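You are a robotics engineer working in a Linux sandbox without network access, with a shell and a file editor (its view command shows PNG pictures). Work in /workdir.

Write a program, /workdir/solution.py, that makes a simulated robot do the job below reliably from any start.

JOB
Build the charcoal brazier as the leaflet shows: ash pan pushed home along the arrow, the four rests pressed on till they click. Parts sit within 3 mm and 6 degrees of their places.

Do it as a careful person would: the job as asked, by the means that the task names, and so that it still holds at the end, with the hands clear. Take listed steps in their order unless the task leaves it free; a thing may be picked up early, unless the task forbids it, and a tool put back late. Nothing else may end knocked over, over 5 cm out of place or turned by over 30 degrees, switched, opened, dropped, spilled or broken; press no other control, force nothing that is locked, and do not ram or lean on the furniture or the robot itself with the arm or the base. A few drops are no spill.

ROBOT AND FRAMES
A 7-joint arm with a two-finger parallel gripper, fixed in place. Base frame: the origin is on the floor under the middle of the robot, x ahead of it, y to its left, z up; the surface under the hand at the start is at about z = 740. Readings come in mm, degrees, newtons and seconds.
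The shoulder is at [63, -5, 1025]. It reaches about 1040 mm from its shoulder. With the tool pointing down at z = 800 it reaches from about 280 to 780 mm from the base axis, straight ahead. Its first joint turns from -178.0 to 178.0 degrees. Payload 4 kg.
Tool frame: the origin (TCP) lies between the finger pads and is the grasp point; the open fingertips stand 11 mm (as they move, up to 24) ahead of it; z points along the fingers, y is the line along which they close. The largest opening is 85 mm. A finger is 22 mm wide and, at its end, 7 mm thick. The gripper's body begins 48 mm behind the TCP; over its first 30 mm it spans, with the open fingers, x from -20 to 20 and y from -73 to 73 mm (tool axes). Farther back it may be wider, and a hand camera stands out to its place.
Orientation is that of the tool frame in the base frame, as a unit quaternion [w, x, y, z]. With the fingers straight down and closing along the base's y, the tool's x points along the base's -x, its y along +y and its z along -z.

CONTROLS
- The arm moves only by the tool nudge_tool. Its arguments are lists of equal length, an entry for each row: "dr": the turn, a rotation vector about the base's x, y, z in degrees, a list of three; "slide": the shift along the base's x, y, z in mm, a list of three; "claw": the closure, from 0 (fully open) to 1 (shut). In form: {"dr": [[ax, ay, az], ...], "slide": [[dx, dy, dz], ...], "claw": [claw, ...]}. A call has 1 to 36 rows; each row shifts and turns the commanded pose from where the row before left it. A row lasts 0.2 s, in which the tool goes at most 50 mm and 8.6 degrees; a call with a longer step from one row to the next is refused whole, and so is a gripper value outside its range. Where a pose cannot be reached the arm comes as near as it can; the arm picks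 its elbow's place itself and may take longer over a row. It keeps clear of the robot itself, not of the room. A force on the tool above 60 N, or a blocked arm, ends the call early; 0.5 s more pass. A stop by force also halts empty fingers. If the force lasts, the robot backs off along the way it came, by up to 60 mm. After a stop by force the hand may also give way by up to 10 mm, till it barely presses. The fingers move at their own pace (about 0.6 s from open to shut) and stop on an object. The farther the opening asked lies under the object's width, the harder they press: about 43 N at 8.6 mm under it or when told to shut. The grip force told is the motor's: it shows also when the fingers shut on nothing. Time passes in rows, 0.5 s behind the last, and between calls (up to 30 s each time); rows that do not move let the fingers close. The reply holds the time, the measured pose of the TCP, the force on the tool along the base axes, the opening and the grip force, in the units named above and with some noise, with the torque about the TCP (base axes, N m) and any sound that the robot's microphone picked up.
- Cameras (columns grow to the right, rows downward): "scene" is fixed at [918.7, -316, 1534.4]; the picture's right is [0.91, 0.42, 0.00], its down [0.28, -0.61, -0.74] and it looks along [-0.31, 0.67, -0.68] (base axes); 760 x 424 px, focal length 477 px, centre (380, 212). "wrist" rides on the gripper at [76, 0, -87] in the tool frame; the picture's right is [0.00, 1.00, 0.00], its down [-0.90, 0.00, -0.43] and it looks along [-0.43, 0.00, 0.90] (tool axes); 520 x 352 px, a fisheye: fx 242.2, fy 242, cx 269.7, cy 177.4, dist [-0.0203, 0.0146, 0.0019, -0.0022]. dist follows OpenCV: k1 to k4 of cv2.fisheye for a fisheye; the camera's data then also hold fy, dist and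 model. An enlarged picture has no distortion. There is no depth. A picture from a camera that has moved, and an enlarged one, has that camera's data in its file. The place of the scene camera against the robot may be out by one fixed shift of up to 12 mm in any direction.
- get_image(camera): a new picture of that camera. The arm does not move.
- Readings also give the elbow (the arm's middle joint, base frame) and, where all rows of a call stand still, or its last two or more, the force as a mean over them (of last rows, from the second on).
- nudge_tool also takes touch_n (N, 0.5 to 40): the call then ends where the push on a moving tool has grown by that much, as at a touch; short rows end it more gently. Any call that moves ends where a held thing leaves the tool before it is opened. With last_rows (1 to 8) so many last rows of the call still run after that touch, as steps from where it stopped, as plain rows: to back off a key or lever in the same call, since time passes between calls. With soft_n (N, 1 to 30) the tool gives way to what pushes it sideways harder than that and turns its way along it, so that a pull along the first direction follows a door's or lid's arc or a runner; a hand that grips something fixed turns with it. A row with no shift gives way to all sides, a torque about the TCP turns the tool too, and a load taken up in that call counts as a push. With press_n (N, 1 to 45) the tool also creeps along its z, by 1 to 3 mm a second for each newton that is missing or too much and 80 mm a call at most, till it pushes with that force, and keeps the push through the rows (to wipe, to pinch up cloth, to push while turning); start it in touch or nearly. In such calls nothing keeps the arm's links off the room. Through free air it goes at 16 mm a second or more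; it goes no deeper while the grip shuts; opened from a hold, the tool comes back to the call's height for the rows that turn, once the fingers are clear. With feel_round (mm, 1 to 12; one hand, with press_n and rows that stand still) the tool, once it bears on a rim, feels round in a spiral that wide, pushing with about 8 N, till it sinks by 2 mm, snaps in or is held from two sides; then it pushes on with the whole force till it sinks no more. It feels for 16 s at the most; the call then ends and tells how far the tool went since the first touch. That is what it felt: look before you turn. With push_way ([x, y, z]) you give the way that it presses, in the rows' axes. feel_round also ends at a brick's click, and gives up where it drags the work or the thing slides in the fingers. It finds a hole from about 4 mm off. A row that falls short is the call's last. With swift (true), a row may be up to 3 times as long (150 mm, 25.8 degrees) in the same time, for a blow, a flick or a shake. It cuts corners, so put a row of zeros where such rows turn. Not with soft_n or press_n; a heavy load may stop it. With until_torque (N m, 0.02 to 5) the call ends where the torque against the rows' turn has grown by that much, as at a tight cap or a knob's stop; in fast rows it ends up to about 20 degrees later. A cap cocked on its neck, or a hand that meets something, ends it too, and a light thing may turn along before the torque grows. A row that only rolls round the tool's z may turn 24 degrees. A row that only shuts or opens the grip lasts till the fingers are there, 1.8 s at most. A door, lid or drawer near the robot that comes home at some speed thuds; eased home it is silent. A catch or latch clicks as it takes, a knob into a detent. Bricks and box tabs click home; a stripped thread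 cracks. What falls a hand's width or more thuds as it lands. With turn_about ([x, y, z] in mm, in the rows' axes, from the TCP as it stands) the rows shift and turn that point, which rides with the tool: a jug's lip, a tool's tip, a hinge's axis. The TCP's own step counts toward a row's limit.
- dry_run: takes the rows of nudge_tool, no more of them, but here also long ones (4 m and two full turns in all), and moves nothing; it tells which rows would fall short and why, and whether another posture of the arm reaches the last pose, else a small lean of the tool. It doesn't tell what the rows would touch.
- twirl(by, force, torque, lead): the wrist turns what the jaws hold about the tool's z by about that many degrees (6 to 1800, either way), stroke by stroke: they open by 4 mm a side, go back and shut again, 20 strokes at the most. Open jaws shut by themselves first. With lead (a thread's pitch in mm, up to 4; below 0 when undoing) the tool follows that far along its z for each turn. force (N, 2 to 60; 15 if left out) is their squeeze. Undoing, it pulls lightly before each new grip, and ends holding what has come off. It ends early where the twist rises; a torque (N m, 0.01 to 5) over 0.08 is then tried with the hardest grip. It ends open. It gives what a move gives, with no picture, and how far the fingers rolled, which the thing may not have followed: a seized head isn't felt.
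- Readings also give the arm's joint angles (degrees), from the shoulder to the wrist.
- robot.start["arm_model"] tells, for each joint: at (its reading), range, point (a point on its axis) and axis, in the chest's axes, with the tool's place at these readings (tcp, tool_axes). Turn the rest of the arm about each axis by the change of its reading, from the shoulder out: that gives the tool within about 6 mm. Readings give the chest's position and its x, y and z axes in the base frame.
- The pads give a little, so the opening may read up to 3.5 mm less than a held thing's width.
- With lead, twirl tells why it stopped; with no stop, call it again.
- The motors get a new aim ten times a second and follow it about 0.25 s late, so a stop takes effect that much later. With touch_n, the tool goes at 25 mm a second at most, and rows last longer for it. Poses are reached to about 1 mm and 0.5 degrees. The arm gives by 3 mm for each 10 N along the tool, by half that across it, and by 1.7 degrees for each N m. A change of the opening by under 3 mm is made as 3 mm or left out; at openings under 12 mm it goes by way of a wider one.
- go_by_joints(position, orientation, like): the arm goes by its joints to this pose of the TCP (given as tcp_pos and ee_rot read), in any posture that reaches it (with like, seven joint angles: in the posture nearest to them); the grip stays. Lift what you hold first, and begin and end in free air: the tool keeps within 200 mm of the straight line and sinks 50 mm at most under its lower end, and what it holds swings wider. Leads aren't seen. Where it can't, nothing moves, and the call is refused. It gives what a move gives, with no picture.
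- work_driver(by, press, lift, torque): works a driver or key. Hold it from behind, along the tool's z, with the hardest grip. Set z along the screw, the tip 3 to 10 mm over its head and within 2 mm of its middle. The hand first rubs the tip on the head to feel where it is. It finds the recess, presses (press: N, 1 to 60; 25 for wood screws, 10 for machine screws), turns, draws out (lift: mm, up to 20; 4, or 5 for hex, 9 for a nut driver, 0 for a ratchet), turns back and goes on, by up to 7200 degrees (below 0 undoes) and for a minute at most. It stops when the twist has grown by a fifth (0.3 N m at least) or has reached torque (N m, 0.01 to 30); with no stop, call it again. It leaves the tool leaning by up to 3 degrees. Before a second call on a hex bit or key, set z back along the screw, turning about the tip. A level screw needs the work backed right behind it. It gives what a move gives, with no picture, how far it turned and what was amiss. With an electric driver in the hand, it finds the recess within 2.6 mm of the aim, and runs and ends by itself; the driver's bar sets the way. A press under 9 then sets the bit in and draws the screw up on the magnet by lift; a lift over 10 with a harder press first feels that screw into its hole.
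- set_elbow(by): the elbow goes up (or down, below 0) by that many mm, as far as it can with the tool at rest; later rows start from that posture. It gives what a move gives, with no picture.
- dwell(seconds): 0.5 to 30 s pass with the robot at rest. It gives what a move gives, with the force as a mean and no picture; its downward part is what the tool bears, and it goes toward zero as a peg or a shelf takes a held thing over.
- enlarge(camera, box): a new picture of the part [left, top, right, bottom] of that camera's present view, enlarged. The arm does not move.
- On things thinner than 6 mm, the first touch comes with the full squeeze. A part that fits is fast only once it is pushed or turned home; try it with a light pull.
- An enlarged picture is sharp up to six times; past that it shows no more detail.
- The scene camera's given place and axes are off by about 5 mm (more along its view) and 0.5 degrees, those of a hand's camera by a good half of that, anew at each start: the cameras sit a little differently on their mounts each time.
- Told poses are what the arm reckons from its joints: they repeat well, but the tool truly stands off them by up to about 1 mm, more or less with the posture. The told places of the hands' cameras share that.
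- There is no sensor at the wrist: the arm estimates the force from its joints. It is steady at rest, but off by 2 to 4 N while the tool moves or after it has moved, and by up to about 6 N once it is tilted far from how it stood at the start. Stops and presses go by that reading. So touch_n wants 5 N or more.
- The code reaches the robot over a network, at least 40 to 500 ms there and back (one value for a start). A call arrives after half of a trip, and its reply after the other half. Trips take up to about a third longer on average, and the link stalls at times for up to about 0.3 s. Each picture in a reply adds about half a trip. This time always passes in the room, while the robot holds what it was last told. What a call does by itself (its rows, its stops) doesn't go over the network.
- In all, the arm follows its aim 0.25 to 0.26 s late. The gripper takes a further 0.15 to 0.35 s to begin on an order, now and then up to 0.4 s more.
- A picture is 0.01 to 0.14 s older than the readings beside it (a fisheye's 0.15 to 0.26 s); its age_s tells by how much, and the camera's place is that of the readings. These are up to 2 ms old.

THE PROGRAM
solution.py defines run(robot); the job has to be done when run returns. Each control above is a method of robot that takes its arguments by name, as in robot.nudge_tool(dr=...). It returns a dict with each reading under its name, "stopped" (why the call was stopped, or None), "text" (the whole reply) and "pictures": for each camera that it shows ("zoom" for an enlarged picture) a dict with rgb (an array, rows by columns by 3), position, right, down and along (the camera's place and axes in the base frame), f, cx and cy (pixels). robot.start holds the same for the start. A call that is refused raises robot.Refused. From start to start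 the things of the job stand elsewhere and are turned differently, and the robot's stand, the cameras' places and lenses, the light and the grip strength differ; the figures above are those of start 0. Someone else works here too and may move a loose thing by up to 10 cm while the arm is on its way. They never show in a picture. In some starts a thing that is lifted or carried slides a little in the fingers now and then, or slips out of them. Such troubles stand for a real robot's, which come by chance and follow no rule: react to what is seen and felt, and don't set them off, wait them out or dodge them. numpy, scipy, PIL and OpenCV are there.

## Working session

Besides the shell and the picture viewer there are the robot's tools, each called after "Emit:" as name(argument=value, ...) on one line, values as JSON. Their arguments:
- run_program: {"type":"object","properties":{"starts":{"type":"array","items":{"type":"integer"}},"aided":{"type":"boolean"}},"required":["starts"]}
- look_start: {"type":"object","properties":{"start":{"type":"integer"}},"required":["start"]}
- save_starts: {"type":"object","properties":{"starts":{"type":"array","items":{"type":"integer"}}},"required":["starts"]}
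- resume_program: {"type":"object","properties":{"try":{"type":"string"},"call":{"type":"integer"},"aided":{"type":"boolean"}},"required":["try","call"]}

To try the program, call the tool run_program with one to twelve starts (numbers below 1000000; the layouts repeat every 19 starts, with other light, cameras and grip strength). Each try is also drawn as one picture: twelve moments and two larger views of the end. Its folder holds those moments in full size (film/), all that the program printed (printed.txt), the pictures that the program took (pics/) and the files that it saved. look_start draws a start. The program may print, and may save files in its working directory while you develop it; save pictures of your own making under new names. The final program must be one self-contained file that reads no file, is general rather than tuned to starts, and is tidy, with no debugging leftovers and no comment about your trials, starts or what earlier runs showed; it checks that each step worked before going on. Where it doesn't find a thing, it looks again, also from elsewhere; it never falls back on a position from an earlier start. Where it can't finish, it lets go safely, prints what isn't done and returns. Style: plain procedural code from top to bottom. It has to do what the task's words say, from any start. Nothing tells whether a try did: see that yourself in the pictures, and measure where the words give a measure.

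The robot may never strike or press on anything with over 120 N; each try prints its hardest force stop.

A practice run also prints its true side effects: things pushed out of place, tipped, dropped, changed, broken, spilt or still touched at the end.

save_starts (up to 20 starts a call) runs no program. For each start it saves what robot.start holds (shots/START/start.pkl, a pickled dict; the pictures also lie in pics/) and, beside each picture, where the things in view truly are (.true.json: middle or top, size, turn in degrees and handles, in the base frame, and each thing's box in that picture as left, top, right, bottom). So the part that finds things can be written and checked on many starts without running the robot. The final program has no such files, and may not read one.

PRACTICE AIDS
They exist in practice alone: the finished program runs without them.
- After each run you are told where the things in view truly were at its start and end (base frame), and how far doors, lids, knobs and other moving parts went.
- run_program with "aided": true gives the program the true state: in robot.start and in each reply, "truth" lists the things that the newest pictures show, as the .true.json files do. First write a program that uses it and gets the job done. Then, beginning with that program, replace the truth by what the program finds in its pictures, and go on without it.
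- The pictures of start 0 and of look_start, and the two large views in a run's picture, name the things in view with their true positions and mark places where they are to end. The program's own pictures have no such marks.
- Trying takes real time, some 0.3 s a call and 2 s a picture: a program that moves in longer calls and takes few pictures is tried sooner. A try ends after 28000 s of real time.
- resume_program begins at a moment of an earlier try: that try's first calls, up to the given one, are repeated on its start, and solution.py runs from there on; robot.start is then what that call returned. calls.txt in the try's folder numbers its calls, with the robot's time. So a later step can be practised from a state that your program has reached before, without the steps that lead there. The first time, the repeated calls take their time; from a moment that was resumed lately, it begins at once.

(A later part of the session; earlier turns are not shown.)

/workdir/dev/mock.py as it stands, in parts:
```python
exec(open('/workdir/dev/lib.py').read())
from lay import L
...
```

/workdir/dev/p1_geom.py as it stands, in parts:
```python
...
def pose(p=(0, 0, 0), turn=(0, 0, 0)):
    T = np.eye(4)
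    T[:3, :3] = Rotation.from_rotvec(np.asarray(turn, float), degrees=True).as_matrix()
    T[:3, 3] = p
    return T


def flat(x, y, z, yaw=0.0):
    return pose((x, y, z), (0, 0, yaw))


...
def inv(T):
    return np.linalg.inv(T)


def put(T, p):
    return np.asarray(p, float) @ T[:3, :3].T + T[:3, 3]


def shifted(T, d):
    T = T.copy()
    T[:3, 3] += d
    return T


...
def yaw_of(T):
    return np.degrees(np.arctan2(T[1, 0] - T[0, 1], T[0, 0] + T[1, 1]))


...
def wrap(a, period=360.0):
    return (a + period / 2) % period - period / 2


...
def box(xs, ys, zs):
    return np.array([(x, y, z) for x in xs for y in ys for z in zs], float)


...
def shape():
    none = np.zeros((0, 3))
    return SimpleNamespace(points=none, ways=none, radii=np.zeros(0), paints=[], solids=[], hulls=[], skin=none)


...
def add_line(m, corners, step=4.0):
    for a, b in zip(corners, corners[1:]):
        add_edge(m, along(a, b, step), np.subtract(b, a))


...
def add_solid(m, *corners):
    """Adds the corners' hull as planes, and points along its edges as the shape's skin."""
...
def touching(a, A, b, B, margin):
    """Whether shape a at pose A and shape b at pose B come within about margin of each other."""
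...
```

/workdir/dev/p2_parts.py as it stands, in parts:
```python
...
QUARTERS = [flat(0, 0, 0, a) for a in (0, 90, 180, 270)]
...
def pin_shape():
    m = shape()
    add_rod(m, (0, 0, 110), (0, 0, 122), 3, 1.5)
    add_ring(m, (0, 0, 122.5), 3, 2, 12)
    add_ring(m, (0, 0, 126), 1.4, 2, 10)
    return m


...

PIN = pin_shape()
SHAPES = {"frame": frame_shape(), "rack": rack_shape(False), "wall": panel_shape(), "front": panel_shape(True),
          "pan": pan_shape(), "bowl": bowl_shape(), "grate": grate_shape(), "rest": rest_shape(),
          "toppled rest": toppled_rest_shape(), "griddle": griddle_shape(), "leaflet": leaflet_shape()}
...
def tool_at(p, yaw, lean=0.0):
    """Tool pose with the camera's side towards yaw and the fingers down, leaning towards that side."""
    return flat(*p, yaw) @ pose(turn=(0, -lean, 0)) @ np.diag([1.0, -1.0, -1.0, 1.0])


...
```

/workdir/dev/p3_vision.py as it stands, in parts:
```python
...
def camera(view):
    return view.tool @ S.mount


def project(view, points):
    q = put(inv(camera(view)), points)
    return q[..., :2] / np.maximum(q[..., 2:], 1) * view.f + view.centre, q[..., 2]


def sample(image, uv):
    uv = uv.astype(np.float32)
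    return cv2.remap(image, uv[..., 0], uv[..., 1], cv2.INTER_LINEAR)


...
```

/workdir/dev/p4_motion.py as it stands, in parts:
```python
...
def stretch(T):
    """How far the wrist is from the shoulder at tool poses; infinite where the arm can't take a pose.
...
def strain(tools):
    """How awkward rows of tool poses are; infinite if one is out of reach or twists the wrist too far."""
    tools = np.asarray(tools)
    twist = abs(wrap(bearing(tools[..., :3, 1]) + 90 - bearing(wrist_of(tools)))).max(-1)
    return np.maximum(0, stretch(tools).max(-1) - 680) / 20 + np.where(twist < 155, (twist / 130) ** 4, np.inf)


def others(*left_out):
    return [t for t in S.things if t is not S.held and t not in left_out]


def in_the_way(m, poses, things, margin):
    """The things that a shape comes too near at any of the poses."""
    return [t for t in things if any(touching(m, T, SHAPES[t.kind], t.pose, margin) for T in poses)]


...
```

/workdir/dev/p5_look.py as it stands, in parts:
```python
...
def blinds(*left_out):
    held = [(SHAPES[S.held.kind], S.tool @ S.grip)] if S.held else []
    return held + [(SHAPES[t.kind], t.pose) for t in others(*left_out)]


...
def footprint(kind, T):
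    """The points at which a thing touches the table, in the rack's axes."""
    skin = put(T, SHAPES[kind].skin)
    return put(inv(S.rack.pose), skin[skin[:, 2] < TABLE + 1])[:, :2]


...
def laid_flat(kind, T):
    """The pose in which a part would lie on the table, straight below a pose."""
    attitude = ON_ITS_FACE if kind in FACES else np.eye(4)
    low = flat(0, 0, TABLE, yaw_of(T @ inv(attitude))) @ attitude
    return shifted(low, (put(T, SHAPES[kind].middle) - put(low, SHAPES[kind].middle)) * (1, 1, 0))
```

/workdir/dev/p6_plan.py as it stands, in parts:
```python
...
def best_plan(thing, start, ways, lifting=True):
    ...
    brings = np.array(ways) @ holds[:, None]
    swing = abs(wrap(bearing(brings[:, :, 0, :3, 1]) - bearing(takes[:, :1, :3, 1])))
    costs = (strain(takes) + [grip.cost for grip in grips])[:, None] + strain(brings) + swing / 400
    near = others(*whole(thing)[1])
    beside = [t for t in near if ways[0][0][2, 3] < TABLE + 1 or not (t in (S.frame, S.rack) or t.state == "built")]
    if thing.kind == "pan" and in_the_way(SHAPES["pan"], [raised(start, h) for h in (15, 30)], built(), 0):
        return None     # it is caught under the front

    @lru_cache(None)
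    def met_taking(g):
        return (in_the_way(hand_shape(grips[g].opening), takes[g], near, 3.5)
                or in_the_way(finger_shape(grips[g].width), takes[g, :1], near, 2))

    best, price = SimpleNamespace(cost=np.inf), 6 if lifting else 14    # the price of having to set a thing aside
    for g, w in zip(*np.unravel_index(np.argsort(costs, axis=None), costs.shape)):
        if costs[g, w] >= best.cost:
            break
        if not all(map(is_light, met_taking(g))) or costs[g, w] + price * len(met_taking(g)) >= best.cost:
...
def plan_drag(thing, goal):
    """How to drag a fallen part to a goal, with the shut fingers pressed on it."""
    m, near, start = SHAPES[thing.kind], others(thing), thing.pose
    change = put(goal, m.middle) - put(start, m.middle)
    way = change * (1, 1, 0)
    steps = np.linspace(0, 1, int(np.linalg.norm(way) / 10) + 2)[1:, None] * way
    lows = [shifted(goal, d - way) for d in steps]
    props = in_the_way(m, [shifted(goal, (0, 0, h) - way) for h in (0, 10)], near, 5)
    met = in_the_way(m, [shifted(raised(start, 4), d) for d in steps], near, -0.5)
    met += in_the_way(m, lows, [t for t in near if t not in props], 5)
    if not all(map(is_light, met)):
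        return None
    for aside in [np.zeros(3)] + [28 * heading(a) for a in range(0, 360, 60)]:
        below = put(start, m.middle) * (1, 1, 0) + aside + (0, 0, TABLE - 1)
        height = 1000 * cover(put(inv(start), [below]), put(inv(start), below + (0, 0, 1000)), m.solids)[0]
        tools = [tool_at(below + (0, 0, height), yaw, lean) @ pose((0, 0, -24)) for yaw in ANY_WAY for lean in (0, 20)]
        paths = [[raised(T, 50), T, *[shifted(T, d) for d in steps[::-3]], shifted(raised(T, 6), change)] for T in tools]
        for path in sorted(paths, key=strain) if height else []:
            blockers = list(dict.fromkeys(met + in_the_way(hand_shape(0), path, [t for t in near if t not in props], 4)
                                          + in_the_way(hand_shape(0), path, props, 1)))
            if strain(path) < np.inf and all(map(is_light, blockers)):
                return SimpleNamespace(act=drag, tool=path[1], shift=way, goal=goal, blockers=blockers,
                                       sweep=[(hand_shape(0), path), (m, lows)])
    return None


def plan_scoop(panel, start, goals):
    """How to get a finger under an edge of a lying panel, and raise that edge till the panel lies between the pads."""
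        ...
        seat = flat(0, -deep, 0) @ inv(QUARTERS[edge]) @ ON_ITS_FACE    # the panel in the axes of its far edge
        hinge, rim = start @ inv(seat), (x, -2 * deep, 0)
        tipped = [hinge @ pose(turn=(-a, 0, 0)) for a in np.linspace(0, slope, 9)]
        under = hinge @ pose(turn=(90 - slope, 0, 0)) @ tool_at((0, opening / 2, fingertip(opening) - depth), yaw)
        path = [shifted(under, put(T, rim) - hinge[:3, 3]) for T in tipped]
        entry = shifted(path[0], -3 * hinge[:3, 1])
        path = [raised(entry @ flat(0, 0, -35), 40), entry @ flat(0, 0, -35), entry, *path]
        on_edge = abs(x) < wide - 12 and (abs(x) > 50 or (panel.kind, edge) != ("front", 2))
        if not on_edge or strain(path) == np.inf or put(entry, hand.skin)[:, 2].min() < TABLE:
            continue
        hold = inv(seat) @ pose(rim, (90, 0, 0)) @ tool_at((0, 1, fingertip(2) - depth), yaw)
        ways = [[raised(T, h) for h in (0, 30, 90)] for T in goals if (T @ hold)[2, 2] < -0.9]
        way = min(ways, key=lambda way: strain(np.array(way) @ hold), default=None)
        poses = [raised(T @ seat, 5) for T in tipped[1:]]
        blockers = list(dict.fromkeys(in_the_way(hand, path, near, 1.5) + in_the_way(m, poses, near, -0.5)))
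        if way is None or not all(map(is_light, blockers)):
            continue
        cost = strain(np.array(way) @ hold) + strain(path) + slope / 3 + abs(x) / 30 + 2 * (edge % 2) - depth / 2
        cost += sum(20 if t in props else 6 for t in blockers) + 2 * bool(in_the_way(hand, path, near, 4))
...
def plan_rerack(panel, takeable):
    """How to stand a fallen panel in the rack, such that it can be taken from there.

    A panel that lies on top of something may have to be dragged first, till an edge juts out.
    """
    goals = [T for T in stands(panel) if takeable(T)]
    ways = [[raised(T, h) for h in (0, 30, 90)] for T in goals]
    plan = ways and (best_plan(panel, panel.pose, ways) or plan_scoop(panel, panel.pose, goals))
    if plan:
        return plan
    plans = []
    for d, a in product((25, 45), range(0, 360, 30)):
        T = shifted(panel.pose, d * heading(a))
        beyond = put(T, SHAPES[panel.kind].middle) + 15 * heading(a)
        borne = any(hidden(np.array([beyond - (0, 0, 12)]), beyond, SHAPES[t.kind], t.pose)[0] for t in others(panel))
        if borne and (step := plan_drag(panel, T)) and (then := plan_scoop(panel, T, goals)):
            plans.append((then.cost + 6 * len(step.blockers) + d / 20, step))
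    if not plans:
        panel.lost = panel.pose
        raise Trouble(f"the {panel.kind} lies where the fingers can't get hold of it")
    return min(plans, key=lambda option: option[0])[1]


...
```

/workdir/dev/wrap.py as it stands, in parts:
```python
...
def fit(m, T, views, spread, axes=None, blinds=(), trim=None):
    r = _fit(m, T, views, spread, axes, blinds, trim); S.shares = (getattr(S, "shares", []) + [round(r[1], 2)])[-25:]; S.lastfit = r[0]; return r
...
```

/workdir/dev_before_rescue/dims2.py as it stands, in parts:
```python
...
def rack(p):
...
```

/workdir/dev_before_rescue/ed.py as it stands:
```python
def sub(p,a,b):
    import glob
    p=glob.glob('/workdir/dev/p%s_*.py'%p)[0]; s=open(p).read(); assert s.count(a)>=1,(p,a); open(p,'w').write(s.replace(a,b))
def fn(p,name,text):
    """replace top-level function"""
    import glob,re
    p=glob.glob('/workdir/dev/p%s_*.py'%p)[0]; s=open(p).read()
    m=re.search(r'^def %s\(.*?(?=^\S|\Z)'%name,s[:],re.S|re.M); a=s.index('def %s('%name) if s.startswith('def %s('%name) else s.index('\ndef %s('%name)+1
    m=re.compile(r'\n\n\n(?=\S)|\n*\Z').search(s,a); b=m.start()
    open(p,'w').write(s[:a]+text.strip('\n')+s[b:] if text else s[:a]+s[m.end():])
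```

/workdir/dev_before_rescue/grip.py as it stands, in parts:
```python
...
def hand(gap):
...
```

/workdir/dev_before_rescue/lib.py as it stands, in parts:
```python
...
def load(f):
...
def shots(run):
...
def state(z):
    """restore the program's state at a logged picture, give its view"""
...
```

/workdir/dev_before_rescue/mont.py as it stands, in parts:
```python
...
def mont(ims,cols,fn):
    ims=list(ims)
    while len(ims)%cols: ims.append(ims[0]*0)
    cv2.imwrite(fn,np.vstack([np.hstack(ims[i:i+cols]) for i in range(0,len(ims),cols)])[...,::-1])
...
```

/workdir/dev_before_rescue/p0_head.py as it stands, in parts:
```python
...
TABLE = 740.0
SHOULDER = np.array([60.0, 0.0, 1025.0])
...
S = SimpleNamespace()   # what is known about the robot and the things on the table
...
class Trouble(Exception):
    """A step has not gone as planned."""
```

```bash
cd /workdir; cat dev/lib.py; cat dev/sab.py dev/exp10.py dev/exp11.py; cat dev/mont.py
```

```text
import pickle,glob,sys,time,json
src=''.join(open(f).read() for f in sorted(glob.glob('/workdir/dev/p[0-9]_*.py')))
exec(compile(src,'SRC','exec'))
sys.path.insert(0,'/workdir/dev')
from mont import mont
np.set_printoptions(precision=2,suppress=True,linewidth=200)
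FINGER_SOLIDS=9
SURVEYS=sorted(glob.glob('/workdir/runs/01[12]_start*/survey.pkl'),key=lambda f:int(f.split('start')[1].split('/')[0]))
def load(f):
    n=int(f.split('start')[1].split('/')[0]); shots=pickle.load(open(f,'rb')); S.mount=mount_of(shots[0],shots[0]['tool']); V=[]; truth=[]
    for z in shots:
        S.tool=z['tool']; S.gap=z['gap']; v=view_of(z); v.rgb=z['rgb']; V.append(v)
        for t in z['truth']:
            if not any(np.linalg.norm(np.subtract(t['centre'],u['centre']))<5 for u in truth): truth.append(t)
    T={}
    for t in truth: T.setdefault(t['name'].split()[-1],[]).append(flat(*t['centre'][:2],740,t['yaw']))
    p=np.mean([t[:3,3] for t in T['front']+T['wall']],0); T['rack']=[flat(*p,yaw_of(T['front'][0]))]
    return n,V,T
def draw(m,T,v,blinds=(),im=None):
    im=v.rgb.copy() if im is None else im
    P,pull,prof=edge_profiles(m,T,v,blinds,3)
    if len(P):
        o,w=nearest_edges(prof)
        for q,oo,ww in zip(project(v,P)[0],o,w): cv2.circle(im,tuple((q*16).astype(int)),12,(0,255,0) if ww>.3 and abs(oo)<1 else (255,0,255),-1,cv2.LINE_AA,4)
    return im
def err(P,G,k): 
    D=inv(G)@P; return np.r_[P[:3,3]-G[:3,3],wrap(yaw_of(D),PERIOD[k] or 1e-3)]
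def shots(run):
    Z=pickle.load(open(glob.glob('/workdir/runs/%s/shots.pkl'%run)[0],'rb'))
    if 'mount' not in Z[0]:
        S.mount=mount_of(Z[0],Z[0]['tool'])
        for z in Z: z['mount']=S.mount
        V=[state(z) for z in Z[5:8]]; T=Z[8]['things'][0][2]
        T,_=fit(SHAPES['frame'],T,V,(3,3,0,0,0,2),trim=(3.5,3.5,3.5,.3,.3,.3)); T,sh=fit(SHAPES['frame'],T,V,(1,1,0,0,0,.5),trim=(1,1,1,.2,.2,.2))
        print('recal',run,T[:2,3],sh,S.mount[:3,3])
        for z in Z: z['mount']=S.mount
    return Z
def state(z):
    """restore the program's state at a logged picture, give its view"""
    z=dict(z,rgb=cv2.imdecode(z['rgb'],1)); S.tool,S.gap,S.mount,S.grip=z['tool'],z['gap'],z['mount'],z['grip']; S.things=[]; S.held=S.frame=S.rack=None
    for k,st,T,site in z['things']:
        t=add_thing(k,T,st); t.site=site
        if k=='frame': S.frame=t
        if k=='rack': S.rack=t
    if z['held']: S.held=min((t for t in S.things if t.kind==z['held'] and t.state!='built'),key=lambda t:np.linalg.norm((t.pose-S.tool@S.grip)[:2,3]))
    v=view_of(z); v.rgb=z['rgb']; v.truth=z['truth']; return v
_s=pickle.load(open('/workdir/shots/0/start.pkl','rb')); S.clicked=False; S.held=None; note(_s); S.lens=_s['pictures']['wrist']
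def tru(v,kind,near):
    return min((a for a in v.truth if a['name'].split()[-1]==kind),key=lambda a:np.linalg.norm(np.subtract(a['centre'],near[:3])))
def crop(im,v,p,half,K):
    u=project(v,np.array(p,float))[0]; h=half*v.f/project(v,np.array(p,float))[1]; s=K/(2*h)
    return cv2.warpAffine(im,np.array([[s,0,K/2-s*u[0]],[0,s,K/2-s*u[1]]]),(K,K),flags=cv2.INTER_CUBIC),(lambda q:(q-u)*s+K/2)
def overlay(m,T,v,half,K=520,blinds=(),c=None):
    im,f=crop(v.rgb,v,put(T,m.points.mean(0) if c is None else c),half,K); P,pull,prof=edge_profiles(m,T,v,blinds,3)
    if len(P):
        o,w=nearest_edges(prof)
        for q,oo,ww in zip(f(project(v,P)[0]),o,w): cv2.circle(im,tuple((q*16).astype(int)),20,(0,255,0) if ww>.3 and abs(oo)<1 else (255,0,255),-1,cv2.LINE_AA,4)
    return im

# ---- practice-only: opens the fingers in mid-carry
SAB = SimpleNamespace(rows=None, rng=np.random.default_rng(int(time.time() * 1000) % 2 ** 31), want=lambda kind: False)
_call = Spy.__getattr__
def _sab(s, name):
    f = _call(s, name)
    if name != "nudge_tool": return f
    def call(**k):
        if S.held is None: SAB.rows = None
        if SAB.rows is None or "touch_n" in k or "press_n" in k: return f(**k)
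        n = len(k["dr"]); SAB.rows -= n
        if SAB.rows > 0: return f(**k)
        cut = max(1, n + SAB.rows); SAB.rows = None; m = min(n, cut + 3)
        wide = max(0, 1 - (S.width + 16) / 85)
        f(dr=k["dr"][:m], slide=k["slide"][:m], claw=[1.0] * (cut - 1) + [wide] * (m - cut + 1))
        f(dr=[[0, 0, 0]], slide=[[0, 0, 0]], claw=[wide])
        P("SABOTAGE", S.held.kind, "#%d" % s.n)
        return f(dr=[[0, 0, 0]], slide=[[0, 0, 0]], claw=[1.0])
    return call
Spy.__getattr__ = _sab
_fetch = fetch
def fetch(kind, site):
    r = _fetch(kind, site)
    if r is not None and SAB.want(kind): SAB.rows = int(SAB.rng.integers(2, 30))
    return r

CHANCE = {"wall": .25, "front": .35, "pan": .5, "bowl": .6, "grate": .6, "rest": .55, "griddle": .7}
_persist = persist
def persist(kind, site):
    n = [SAB.rng.random() < CHANCE[kind]]
    SAB.want = lambda k: n.pop() if n else False
    try:
        _persist(kind, site); P("STEPDONE", kind)
    except Trouble as e:
        P("STEPFAILED", kind, e); print("STEPFAILED", kind, e)
        for t in S.things: t.lost = None
        try: recover()
        except Trouble: pass
        if kind == "bowl" or S.held: raise
        if kind.endswith("rest"):
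            for t in S.things:
                if t.kind in RESTS and t.stuck: t.kind, t.state = "rest", "built"; t.site = inv(S.frame.pose) @ t.pose
            raise

def experiment(robot):
    """go on from a logged picture of any run: RUN, picture index, kind that was lost"""
    restore(robot, RUN, PIC)
    z = pickle.load(open(glob.glob('/workdir/runs/%s/shots.pkl' % RUN)[0], 'rb'))[PIC]
    if z['held']:
        t = min((u for u in S.things if u.kind == z['held'] and u.state != 'built'), key=lambda u: np.linalg.norm((u.pose - z['tool'] @ z['grip'])[:2, 3]))
        t.lost, t.upset = S.tool @ z['grip'], True
    for kind, site in STEPS[len(built()):len(built()) + COUNT]: persist(kind, site)
    print("DONE")
RUN, PIC, COUNT = "052_start90", 78, 1
import pickle,sys,cv2,numpy as np
def mont(ims,cols,fn):
    ims=list(ims)
    while len(ims)%cols: ims.append(ims[0]*0)
    cv2.imwrite(fn,np.vstack([np.hstack(ims[i:i+cols]) for i in range(0,len(ims),cols)])[...,::-1])
if __name__=='__main__':
    S,T=pickle.load(open('dev/shots0.pkl','rb'))
    print([(i,s['tag']) for i,s in enumerate(S)])
    mont([s['rgb'] for s in S if s['tag']=='frame'][:6],3,'pics/a.png')
```

```bash
cd /workdir; python - <<'E'
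import sys; sys.path.insert(0,'dev')
from mont import mont
import pickle,cv2,numpy as np
ims=[]
for k in (0,1,2,3,4,5,7,9,10,13,14,18):
    s=pickle.load(open('shots/%d/start.pkl'%k,'rb')); im=cv2.resize(s['pictures']['scene']['rgb'],None,fx=.68,fy=.68,interpolation=cv2.INTER_AREA).copy()
    cv2.putText(im,str(k),(5,20),0,.7,(255,0,255),2); ims.append(im)
mont(ims,3,'/tmp/m.png')
E
```

```text
(no output)
```

View /tmp/m.png

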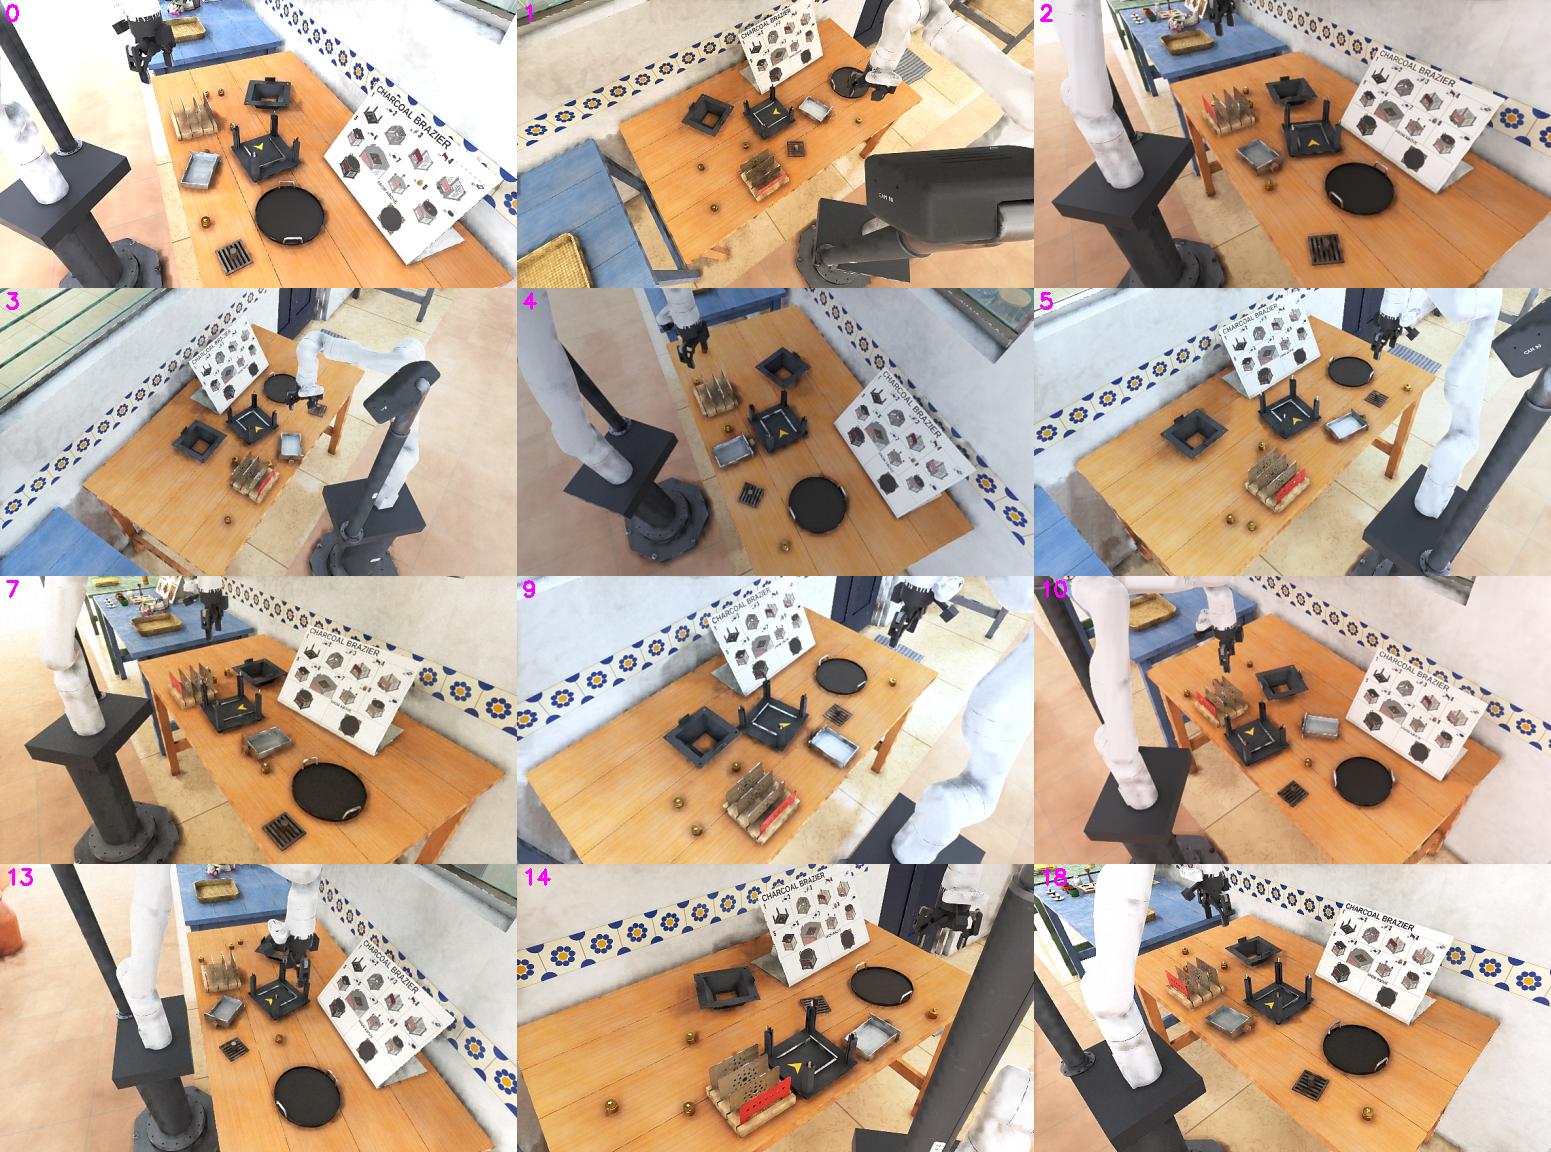

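```bash
cd /workdir; export OMP_NUM_THREADS=1; cat > dev/t_edge.py <<'E'
exec(open('/workdir/dev/lib.py').read())
runs=sorted(glob.glob('/workdir/runs/05[24]_start*'))
ims=[]
for r in runs:
    Z=shots(r.split('/')[-1]); V=[state(dict(z,mount=Z[9]['mount'])) for z in Z[:5]]; state(Z[9])
    R=S.rack.pose
    if put(inv(R),SHOULDER)[1]>0: R=R@flat(0,0,0,180)
    x,y=np.meshgrid(np.arange(-500,900,2.),np.arange(60,-260,-2.))
    P=put(R,np.dstack([x,y,0*x]))
    best=np.zeros(x.shape); im=np.zeros((*x.shape,3),np.uint8)
    for v in V:
        uv,d=project(v,P); eye=camera(v)[:3,3]; w=(sample(v.free,uv)>.99)*(d>1)/((P-eye)**2).sum(2)
        c=sample(v.rgb,uv); im[w>best]=c[w>best]; best=np.maximum(best,w)
    for yy in (-100,-150,-200): im[(60-yy)//2,::10]=(255,0,255)
    sh=put(inv(R),SHOULDER)
    cv2.putText(im,r[-3:]+' %d %d'%tuple(sh[:2]),(5,20),0,.6,(255,0,255),2); ims.append(im)
mont(ims,2,'/tmp/m.png')
E
python dev/t_edge.py
```

```text
(no output)
```

View /tmp/m.png

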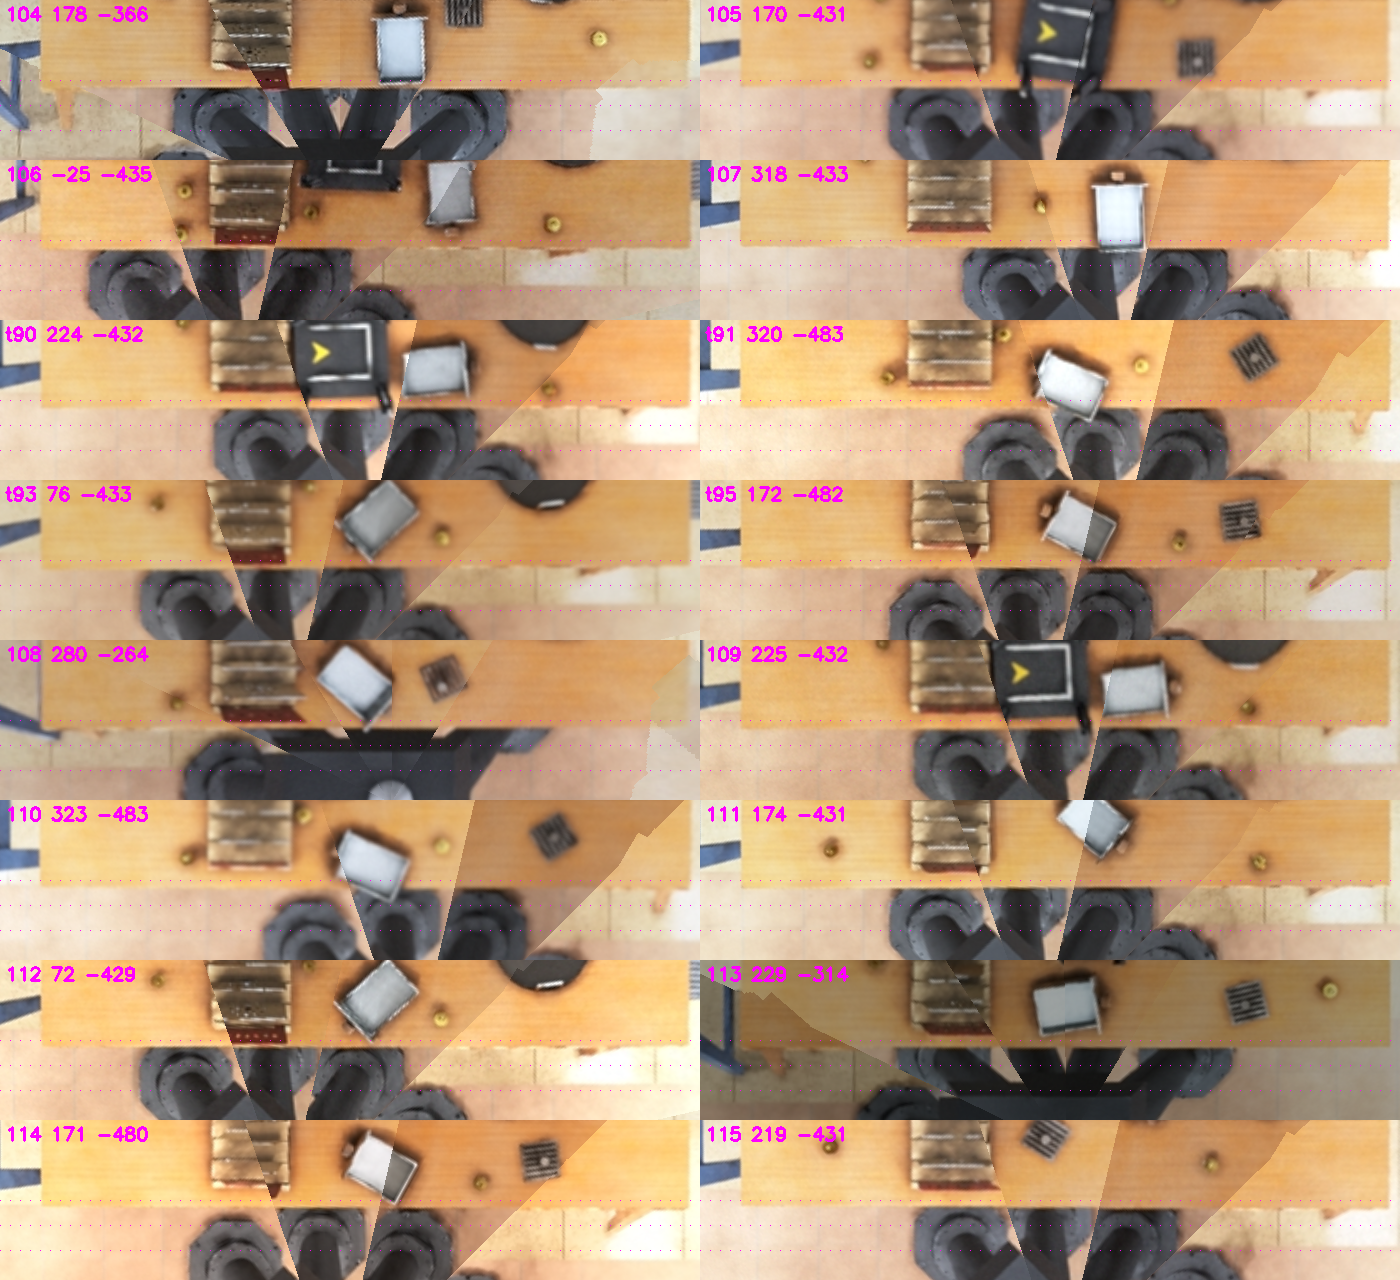

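```bash
cd /workdir; export OMP_NUM_THREADS=1; mkdir -p dev/bak1; cp dev/p[0-9]_*.py dev/bak1/; cat dev/ed.py; cat dev/resume.py; cat > dev/t_edge2.py <<'E'
exec(open('/workdir/dev/lib.py').read())
def edge_shape():
    m = shape()
    add_line(m, [(-450, 0, 0), (450, 0, 0)], 8)
    return m
EDGE=edge_shape()
def find_edge(views):
    middle = flat(*np.mean([t.pose[:2, 3] for t in S.things], 0), TABLE, yaw_of(S.rack.pose))
    axes = min((middle @ R for R in QUARTERS), key=lambda A: put(inv(A), SHOULDER)[1])
    nearest = min(put(inv(axes) @ t.pose, SHAPES[t.kind].bounds)[:, 1].min() for t in [S.rack])
    fits = [fit(EDGE, axes @ flat(0, nearest - y, 0), views, (0, 3, 0, 0, 0, 0.3), blinds=blinds()) for y in range(10, 130, 8)]
    return fits
runs=sorted(glob.glob('/workdir/runs/05[24]_start*')+glob.glob('/workdir/runs/04[45]_start*'))
for r in runs:
    Z=shots(r.split('/')[-1]); V=[state(dict(z,mount=Z[9]['mount'])) for z in Z[:5]]; state(Z[9])
    t=time.time(); F=find_edge(V); T,s=max(F,key=lambda f:f[1])
    D=inv(T)@S.rack.pose
    print(r[-3:],'rack y %.1f yaw %.2f share %.2f'%(D[1,3],wrap(yaw_of(D),180),s),'others',[(int((inv(A)@S.rack.pose)[1,3]),round(q,2)) for A,q in F if abs((inv(A)@T)[1,3])>4 and q>.25],'%.1fs'%(time.time()-t))
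E
python dev/t_edge2.py
```

```text
def sub(p,a,b):
    import glob
    p=glob.glob('/workdir/dev/p%s_*.py'%p)[0]; s=open(p).read(); assert s.count(a)>=1,(p,a); open(p,'w').write(s.replace(a,b))
def fn(p,name,text):
    """replace top-level function"""
    import glob,re
    p=glob.glob('/workdir/dev/p%s_*.py'%p)[0]; s=open(p).read()
    m=re.search(r'^def %s\(.*?(?=^\S|\Z)'%name,s[:],re.S|re.M); a=s.index('def %s('%name) if s.startswith('def %s('%name) else s.index('\ndef %s('%name)+1
    m=re.compile(r'\n\n\n(?=\S)|\n*\Z').search(s,a); b=m.start()
    open(p,'w').write(s[:a]+text.strip('\n')+s[b:] if text else s[:a]+s[m.end():])

# ---- resume helper: state from a logged picture
import glob
def restore(robot, run, i):
    z = pickle.load(open(glob.glob('/workdir/runs/%s/shots.pkl' % run)[0], 'rb'))[i]
    S.robot, S.last_grip, S.clicked = robot, None, False
    S.things, S.frame, S.rack, S.held = [], None, None, None
    note(robot.dwell(seconds=0.5)); S.claw = 1 - S.gap / 85
    S.lens = robot.get_image(camera="wrist")["pictures"]["wrist"]
    S.mount = z['mount']
    for k, st, T, site in z['things']:
        t = add_thing(k, T, st); t.site = site
        if k == 'frame': S.frame = t
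        if k == 'rack': S.rack = t
    S.table = table_area()
def run(robot):
    S.reply = robot.start
    try:
        experiment(Spy(robot))
    except Exception:
        traceback.print_exc(); traceback.print_exc(file=LOG)
    finally:
        P("END"); pickle.dump(SHOTS, open("shots.pkl", "wb"))
t69 rack y 113.9 yaw 0.26 share 0.80 others [] 3.5s
t70 rack y 114.9 yaw 0.02 share 0.70 others [(162, 0.46), (163, 0.46), (164, 0.44)] 3.6s
t71 rack y 113.8 yaw -0.00 share 0.76 others [(82, 0.32), (84, 0.33)] 3.7s
t72 rack y 114.4 yaw 0.03 share 0.79 others [(78, 0.31)] 3.1s
t73 rack y 114.3 yaw 0.05 share 0.72 others [] 2.6s
t74 rack y 113.9 yaw -0.10 share 0.63 others [] 2.9s
t75 rack y 114.0 yaw 0.03 share 0.79 others [(81, 0.27)] 2.6s
t76 rack y 113.6 yaw -0.18 share 0.66 others [(74, 0.26), (137, 0.26), (138, 0.25)] 2.3s
t77 rack y 113.5 yaw 0.13 share 0.70 others [] 2.5s
t78 rack y 113.4 yaw 0.06 share 0.84 others [] 2.2s
t79 rack y 115.3 yaw 0.45 share 0.62 others [] 2.1s
t80 rack y 114.1 yaw 0.09 share 0.68 others [] 2.2s
t81 rack y 116.3 yaw 0.08 share 0.65 others [] 2.2s
t82 rack y 112.9 yaw 0.23 share 0.56 others [] 2.5s
t83 rack y 113.8 yaw -0.31 share 0.75 others [] 1.8s
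t84 rack y 112.1 yaw 0.07 share 0.73 others [(80, 0.27)] 2.7s
104 rack y 115.5 yaw 0.02 share 0.78 others [] 2.2s
105 rack y 114.3 yaw 0.06 share 0.64 others [] 3.3s
106 rack y 114.8 yaw 0.13 share 0.59 others [(131, 0.29), (131, 0.28)] 2.2s
107 rack y 113.6 yaw 0.33 share 0.74 others [] 2.9s
t90 rack y 113.7 yaw 0.07 share 0.70 others [(81, 0.3)] 3.2s
t91 rack y 113.5 yaw 0.27 share 0.70 others [] 2.9s
t93 rack y 115.4 yaw -0.23 share 0.64 others [] 2.7s
t95 rack y 114.2 yaw 0.06 share 0.70 others [(136, 0.25), (137, 0.25)] 2.9s
108 rack y 114.0 yaw 0.12 share 0.73 others [(161, 0.46), (162, 0.47), (162, 0.47), (163, 0.47)] 2.9s
109 rack y 114.8 yaw -0.08 share 0.56 others [(82, 0.29), (88, 0.31)] 2.7s
110 rack y 112.5 yaw 0.30 share 0.55 others [] 2.2s
111 rack y 114.2 yaw -0.15 share 0.78 others [] 3.6s
112 rack y 113.9 yaw -0.23 share 0.70 others [] 3.1s
113 rack y 114.1 yaw -0.02 share 0.70 others [] 3.0s
114 rack y 114.2 yaw 0.03 share 0.69 others [(78, 0.27), (79, 0.27)] 3.1s
115 rack y 114.1 yaw 0.20 share 0.55 others [] 3.1s
```

```bash
cd /workdir; export OMP_NUM_THREADS=1; python - <<'E'
import sys; sys.path.insert(0,'dev')
from ed import *
sub(2, '''@lru_cache(None)
def finger_shape(gap):''', '''def table_shape():
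    """The table's top, with its near edge along x."""
    m = shape()
    add_line(m, [(-450, 0, 0), (450, 0, 0)], 8)
    add_solid(m, box((-1000, 1000), (-3, 1000), (-60, 0)))
    return m


def stand_shape():
    """The plate that the arm stands on."""
    m = shape()
    add_solid(m, box((-190, 190), (-240, 240), (TABLE - 60, TABLE + 5)))
    return m


@lru_cache(None)
def finger_shape(gap):''')
sub(2, 'PIN = pin_shape()', 'PIN, TABLE_TOP, STAND = pin_shape(), table_shape(), stand_shape()')
sub(5, '''            S.table = table_area()
            return''', '''            S.edge = find_edge(views)
            S.table = table_area()
            return''')
fn(5, 'table_area', '''def find_edge(views):
    """The table's near edge: the clearest line, square with the rack, between the rack and the robot."""
    middle = flat(*np.mean([t.pose[:2, 3] for t in S.things], 0), TABLE, yaw_of(S.rack.pose))
    axes = min((middle @ R for R in QUARTERS), key=lambda A: put(inv(A), SHOULDER)[1])
    rack = put(inv(axes) @ S.rack.pose, SHAPES["rack"].bounds)[:, 1].min()
    results = [fit(TABLE_TOP, axes @ flat(0, y, 0), views, (0, 3, 0, 0, 0, 0.3), blinds=blinds())
               for y in np.arange(rack - 10, put(inv(axes), SHOULDER)[1] + 120, -10)]
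    return max(results, key=lambda result: result[1])[0]


def table_area():
    """A rectangle that is safely on the table: square with its edge, and round all the things."""
    feet = np.vstack([footprint(t.kind, t.pose) for t in S.things])
    return feet.min(0), feet.max(0)
''')
sub(5, '''"""The points at which a thing touches the table, in the rack's axes."""''', '''"""The points at which a thing touches the table, in the axes of the table's edge."""''')
sub(5, 'return put(inv(S.rack.pose), skin[skin[:, 2] < TABLE + 1])[:, :2]', 'return put(inv(S.edge), skin[skin[:, 2] < TABLE + 1])[:, :2]')
sub(6, '''        if not on_edge or strain(path) == np.inf or put(entry, hand.skin)[:, 2].min() < TABLE:
            continue
''', '''        if not on_edge or strain(path) == np.inf:
            continue
        if touching(hand, entry, TABLE_TOP, S.edge, 0) or touching(hand, path[1], STAND, np.eye(4), 0):
            continue
''')
sub(6, '''        for path in sorted(paths, key=strain) if height else []:''', '''        for path in sorted(paths, key=strain) if height and put(inv(S.edge), below + way)[1] > 12 else []:''')
sub(6, '''    if not plans:
        panel.lost = panel.pose
        raise Trouble(f"the {panel.kind} lies where the fingers can't get hold of it")
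    return min(plans, key=lambda option: option[0])[1]
''', '''    return min(plans, key=lambda option: option[0])[1] if plans else plan_to_edge(panel, goals)


def plan_to_edge(panel, goals):
    """The next drag on a fallen panel's way to the table's edge, where it is to jut out for a finger to get under it."""
    m, low = SHAPES[panel.kind], laid_flat(panel.kind, panel.pose)
    (left, _), (right, back) = S.table
    cells = box(np.arange(left, right, 25), np.arange(15, back, 25), (0,))
    shifts = (put(S.edge, cells) - put(low, m.middle)) * (1, 1, 0)
    tolls, to_go = np.full((2, len(cells)), np.inf)
    for k, d in enumerate(shifts):
        met = in_the_way(m, [shifted(low, d)], others(panel), 8)
        if all(map(is_light, met)) and stretch(tool_at(put(low, m.middle) + d, 0)) < np.inf:
            tolls[k] = 30 * len(met)
            if cells[k, 1] == 15 and (then := plan_scoop(panel, shifted(low, d), goals)):
                to_go[k] = 20 * then.cost
    steps = np.linalg.norm(cells[:, None] - cells, axis=2)
    steps[steps > 40] = np.inf
    for _ in range(80):
        to_go = np.minimum(to_go, tolls + (steps + to_go).min(1))
    best, lengths = SimpleNamespace(cost=np.inf), np.linalg.norm(shifts, axis=1)
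    for k in np.argsort(to_go):
        if to_go[k] < best.cost and 12 < lengths[k] < 190 and (plan := plan_drag(panel, shifted(low, shifts[k]))):
            plan.cost = to_go[k] + 150 * len(plan.blockers)
            best = plan if plan.cost < best.cost else best
    if best.cost == np.inf:
        panel.lost = panel.pose
        raise Trouble(f"the {panel.kind} lies where the fingers can't get hold of it")
    return best
''')
E
cat dev/mock.py | head -120
```

```text
exec(open('/workdir/dev/lib.py').read())
from lay import L
import traceback
class Refused(Exception): pass
VERB=len(sys.argv)>2
def j7_of(T): return wrap(bearing(T[:, 1]) + 90 - bearing(T[:3, 3] - WRIST * T[:3, 2] - SHOULDER))
class Mock:
    Refused=Refused
    def __init__(s,n):
        s.start=pickle.load(open(f'shots/{n}/start.pkl','rb')); note0(s.start); s.T=S.tool; s.gap=85; s.t=0; s.j7=s.start['joint angles'][6]; s.width=0; s.warn={}; s.calls=0
    def w(s,k):
        k=(S.step,k); s.warn[k]=s.warn.get(k,0)+1
    def nudge_tool(s,dr,slide,claw,touch_n=None,**k):
        assert 1<=len(dr)<=36,len(dr); s.calls+=1
        if claw[0]<1: s.gap=85*(1-claw[0])
        else: s.gap=s.width
        for a,d in zip(dr,slide):
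            assert np.linalg.norm(a)<8.6 and np.linalg.norm(d)<50
            T=pose(turn=a)@s.T; T[:3,3]=s.T[:3,3]+d; s.T=T; s.t+=.2
            s.j7+=wrap(j7_of(T)-s.j7)
            if abs(s.j7)>174: s.w('j7')
            x=T[:3,3]-WRIST*T[:3,2]-SHOULDER
            if stretch(T)==np.inf and not REACH<np.linalg.norm(x)<REACH+6: s.w('reach %s'%(np.round([np.linalg.norm(x),*polar(T)[1:3]],-1)))
            H=hand_shape(round(s.gap))
            for t in in_the_way(H,[T],others(),0):
                if not (S.step=='rest' and S.target.kind=='rest' and t.kind in('bowl','wall','front','frame') and T[2,3]<740+112+27) and not (s.width and t is S.target) and not (S.step=='pan' and t.kind=='pan') and not (S.held is S.frame and t.state=='built'): s.w('hand-'+t.kind)
            if put(T,H.skin)[:,2].min()<TABLE: s.w('hand-table')
            if S.held:
                for t in in_the_way(SHAPES[S.held.kind],[T@S.grip],others(),0):
                    if not ((touch_n or np.hypot(*d[:2])<3) and (t.state in('built','fixed') or t is S.frame)): s.w('held-'+t.kind)
        s.t+=.8
        q=Rotation.from_matrix(s.T[:3,:3]).as_quat()
        return {'tcp_pos':s.T[:3,3].copy(),'ee_rot':[q[3],*q[:3]],'finger_gap':s.gap,'joint angles':[bearing(wrist_of(s.T))]+[1]*5+[s.j7],'stopped':None,'heard':'snap','contact_force':[0,0,0]}
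    def go_by_joints(s,**k): return s.nudge_tool([[0,0,0]],[[0,0,0]],[S.claw])
def note0(r): S.clicked=False; S.held=None; note(r)
def picture(points): S.pics+=1; return None
def confirm(t,*v): return True
def spot(t,v,a): return True
def gauge(view=None): S.pics+=1
def fit(m,T,*a,**k): return T,1
def sits(part,site):
    look_from_above(put(S.frame.pose, 0.5 * site[:3, 3]), 150, 330); return True
def take_stock():
    side=np.sign(S.reply["joint angles"][6]) or 1
    tr={}
    for a in L[N]: tr.setdefault(a['name'].split()[-1],[]).append(flat(*a['centre'][:2],740,a['yaw']))
    import os
    tr['leaflet']=[T for k,T in pickle.load(open(f'dev/stock_{N}.pkl','rb')) if k=='leaflet'] if os.path.exists(f'dev/stock_{N}.pkl') else [flat(900,480,740,-45)]
    survey(90*side,0)
    S.frame=add_thing('frame',tr['frame'][0],'loose'); side=np.sign(S.reply["joint angles"][6]) or 1
    for twist, height in ((115, 300), (0, 350), (-115, 300)): look_from_above(S.frame.pose[:3, 3], 140, height, twist * side)
    for k in ["bowl","griddle","pan","grate","rest","leaflet"]:
        for T in tr[k]: add_thing(k,T,'fixed' if k=='leaflet' else 'loose')
    p=np.mean([t[:3,3] for t in tr['front']+tr['wall']],0); R=flat(*p,yaw_of(tr['front'][0])); S.rack=add_thing('rack',R,'fixed')
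    for slot in SLOTS: add_thing('front' if np.linalg.norm((R@slot)[:2,3]-tr['front'][0][:2,3])<15 else 'wall',R@slot,'racked').site=slot
    S.table = table_area()
    assert len(S.things)==15,len(S.things)
    if 'MOVE' in globals(): MOVE()
_grasp,_install,_shift,_jaws=grasp,install,shift,jaws
def grasp(t,g):
    S.target=t; S.pending=g.width; S.log.append('%s%s'%(t.kind[:4],'/%d'%g.lean if g.lean else ''))
    return _grasp(t,g)
def jaws(g):
    S.robot.width=S.pending if g==0 else 0
    if g==0: S.pending=0
    _jaws(g)
def install(k,s): S.step=k; return _install(k,s)
def shift(t,p):
    if not p.blockers: S.log.append('[%s %s %.0f %.0f°]'%(p.act.__name__,t.kind,*(apart(t.pose,p.way[0]) if hasattr(p,'way') else (np.linalg.norm(getattr(p,'shift',0)),0))))
    return _shift(t,p)
if __name__=='__main__':
  for N in eval(sys.argv[1]):
    S.pics=0; S.step='-'; S.log=[]; S.target=None; S.pending=0; t0=time.time(); R=Mock(N)
    try: run(R)
    except Exception: traceback.print_exc()
    print('L',N,'robot %.0fs calls %d pics %d cpu %.0fs'%(R.t,R.calls,S.pics,time.time()-t0),' '.join(S.log),R.warn or '',flush=True)
```

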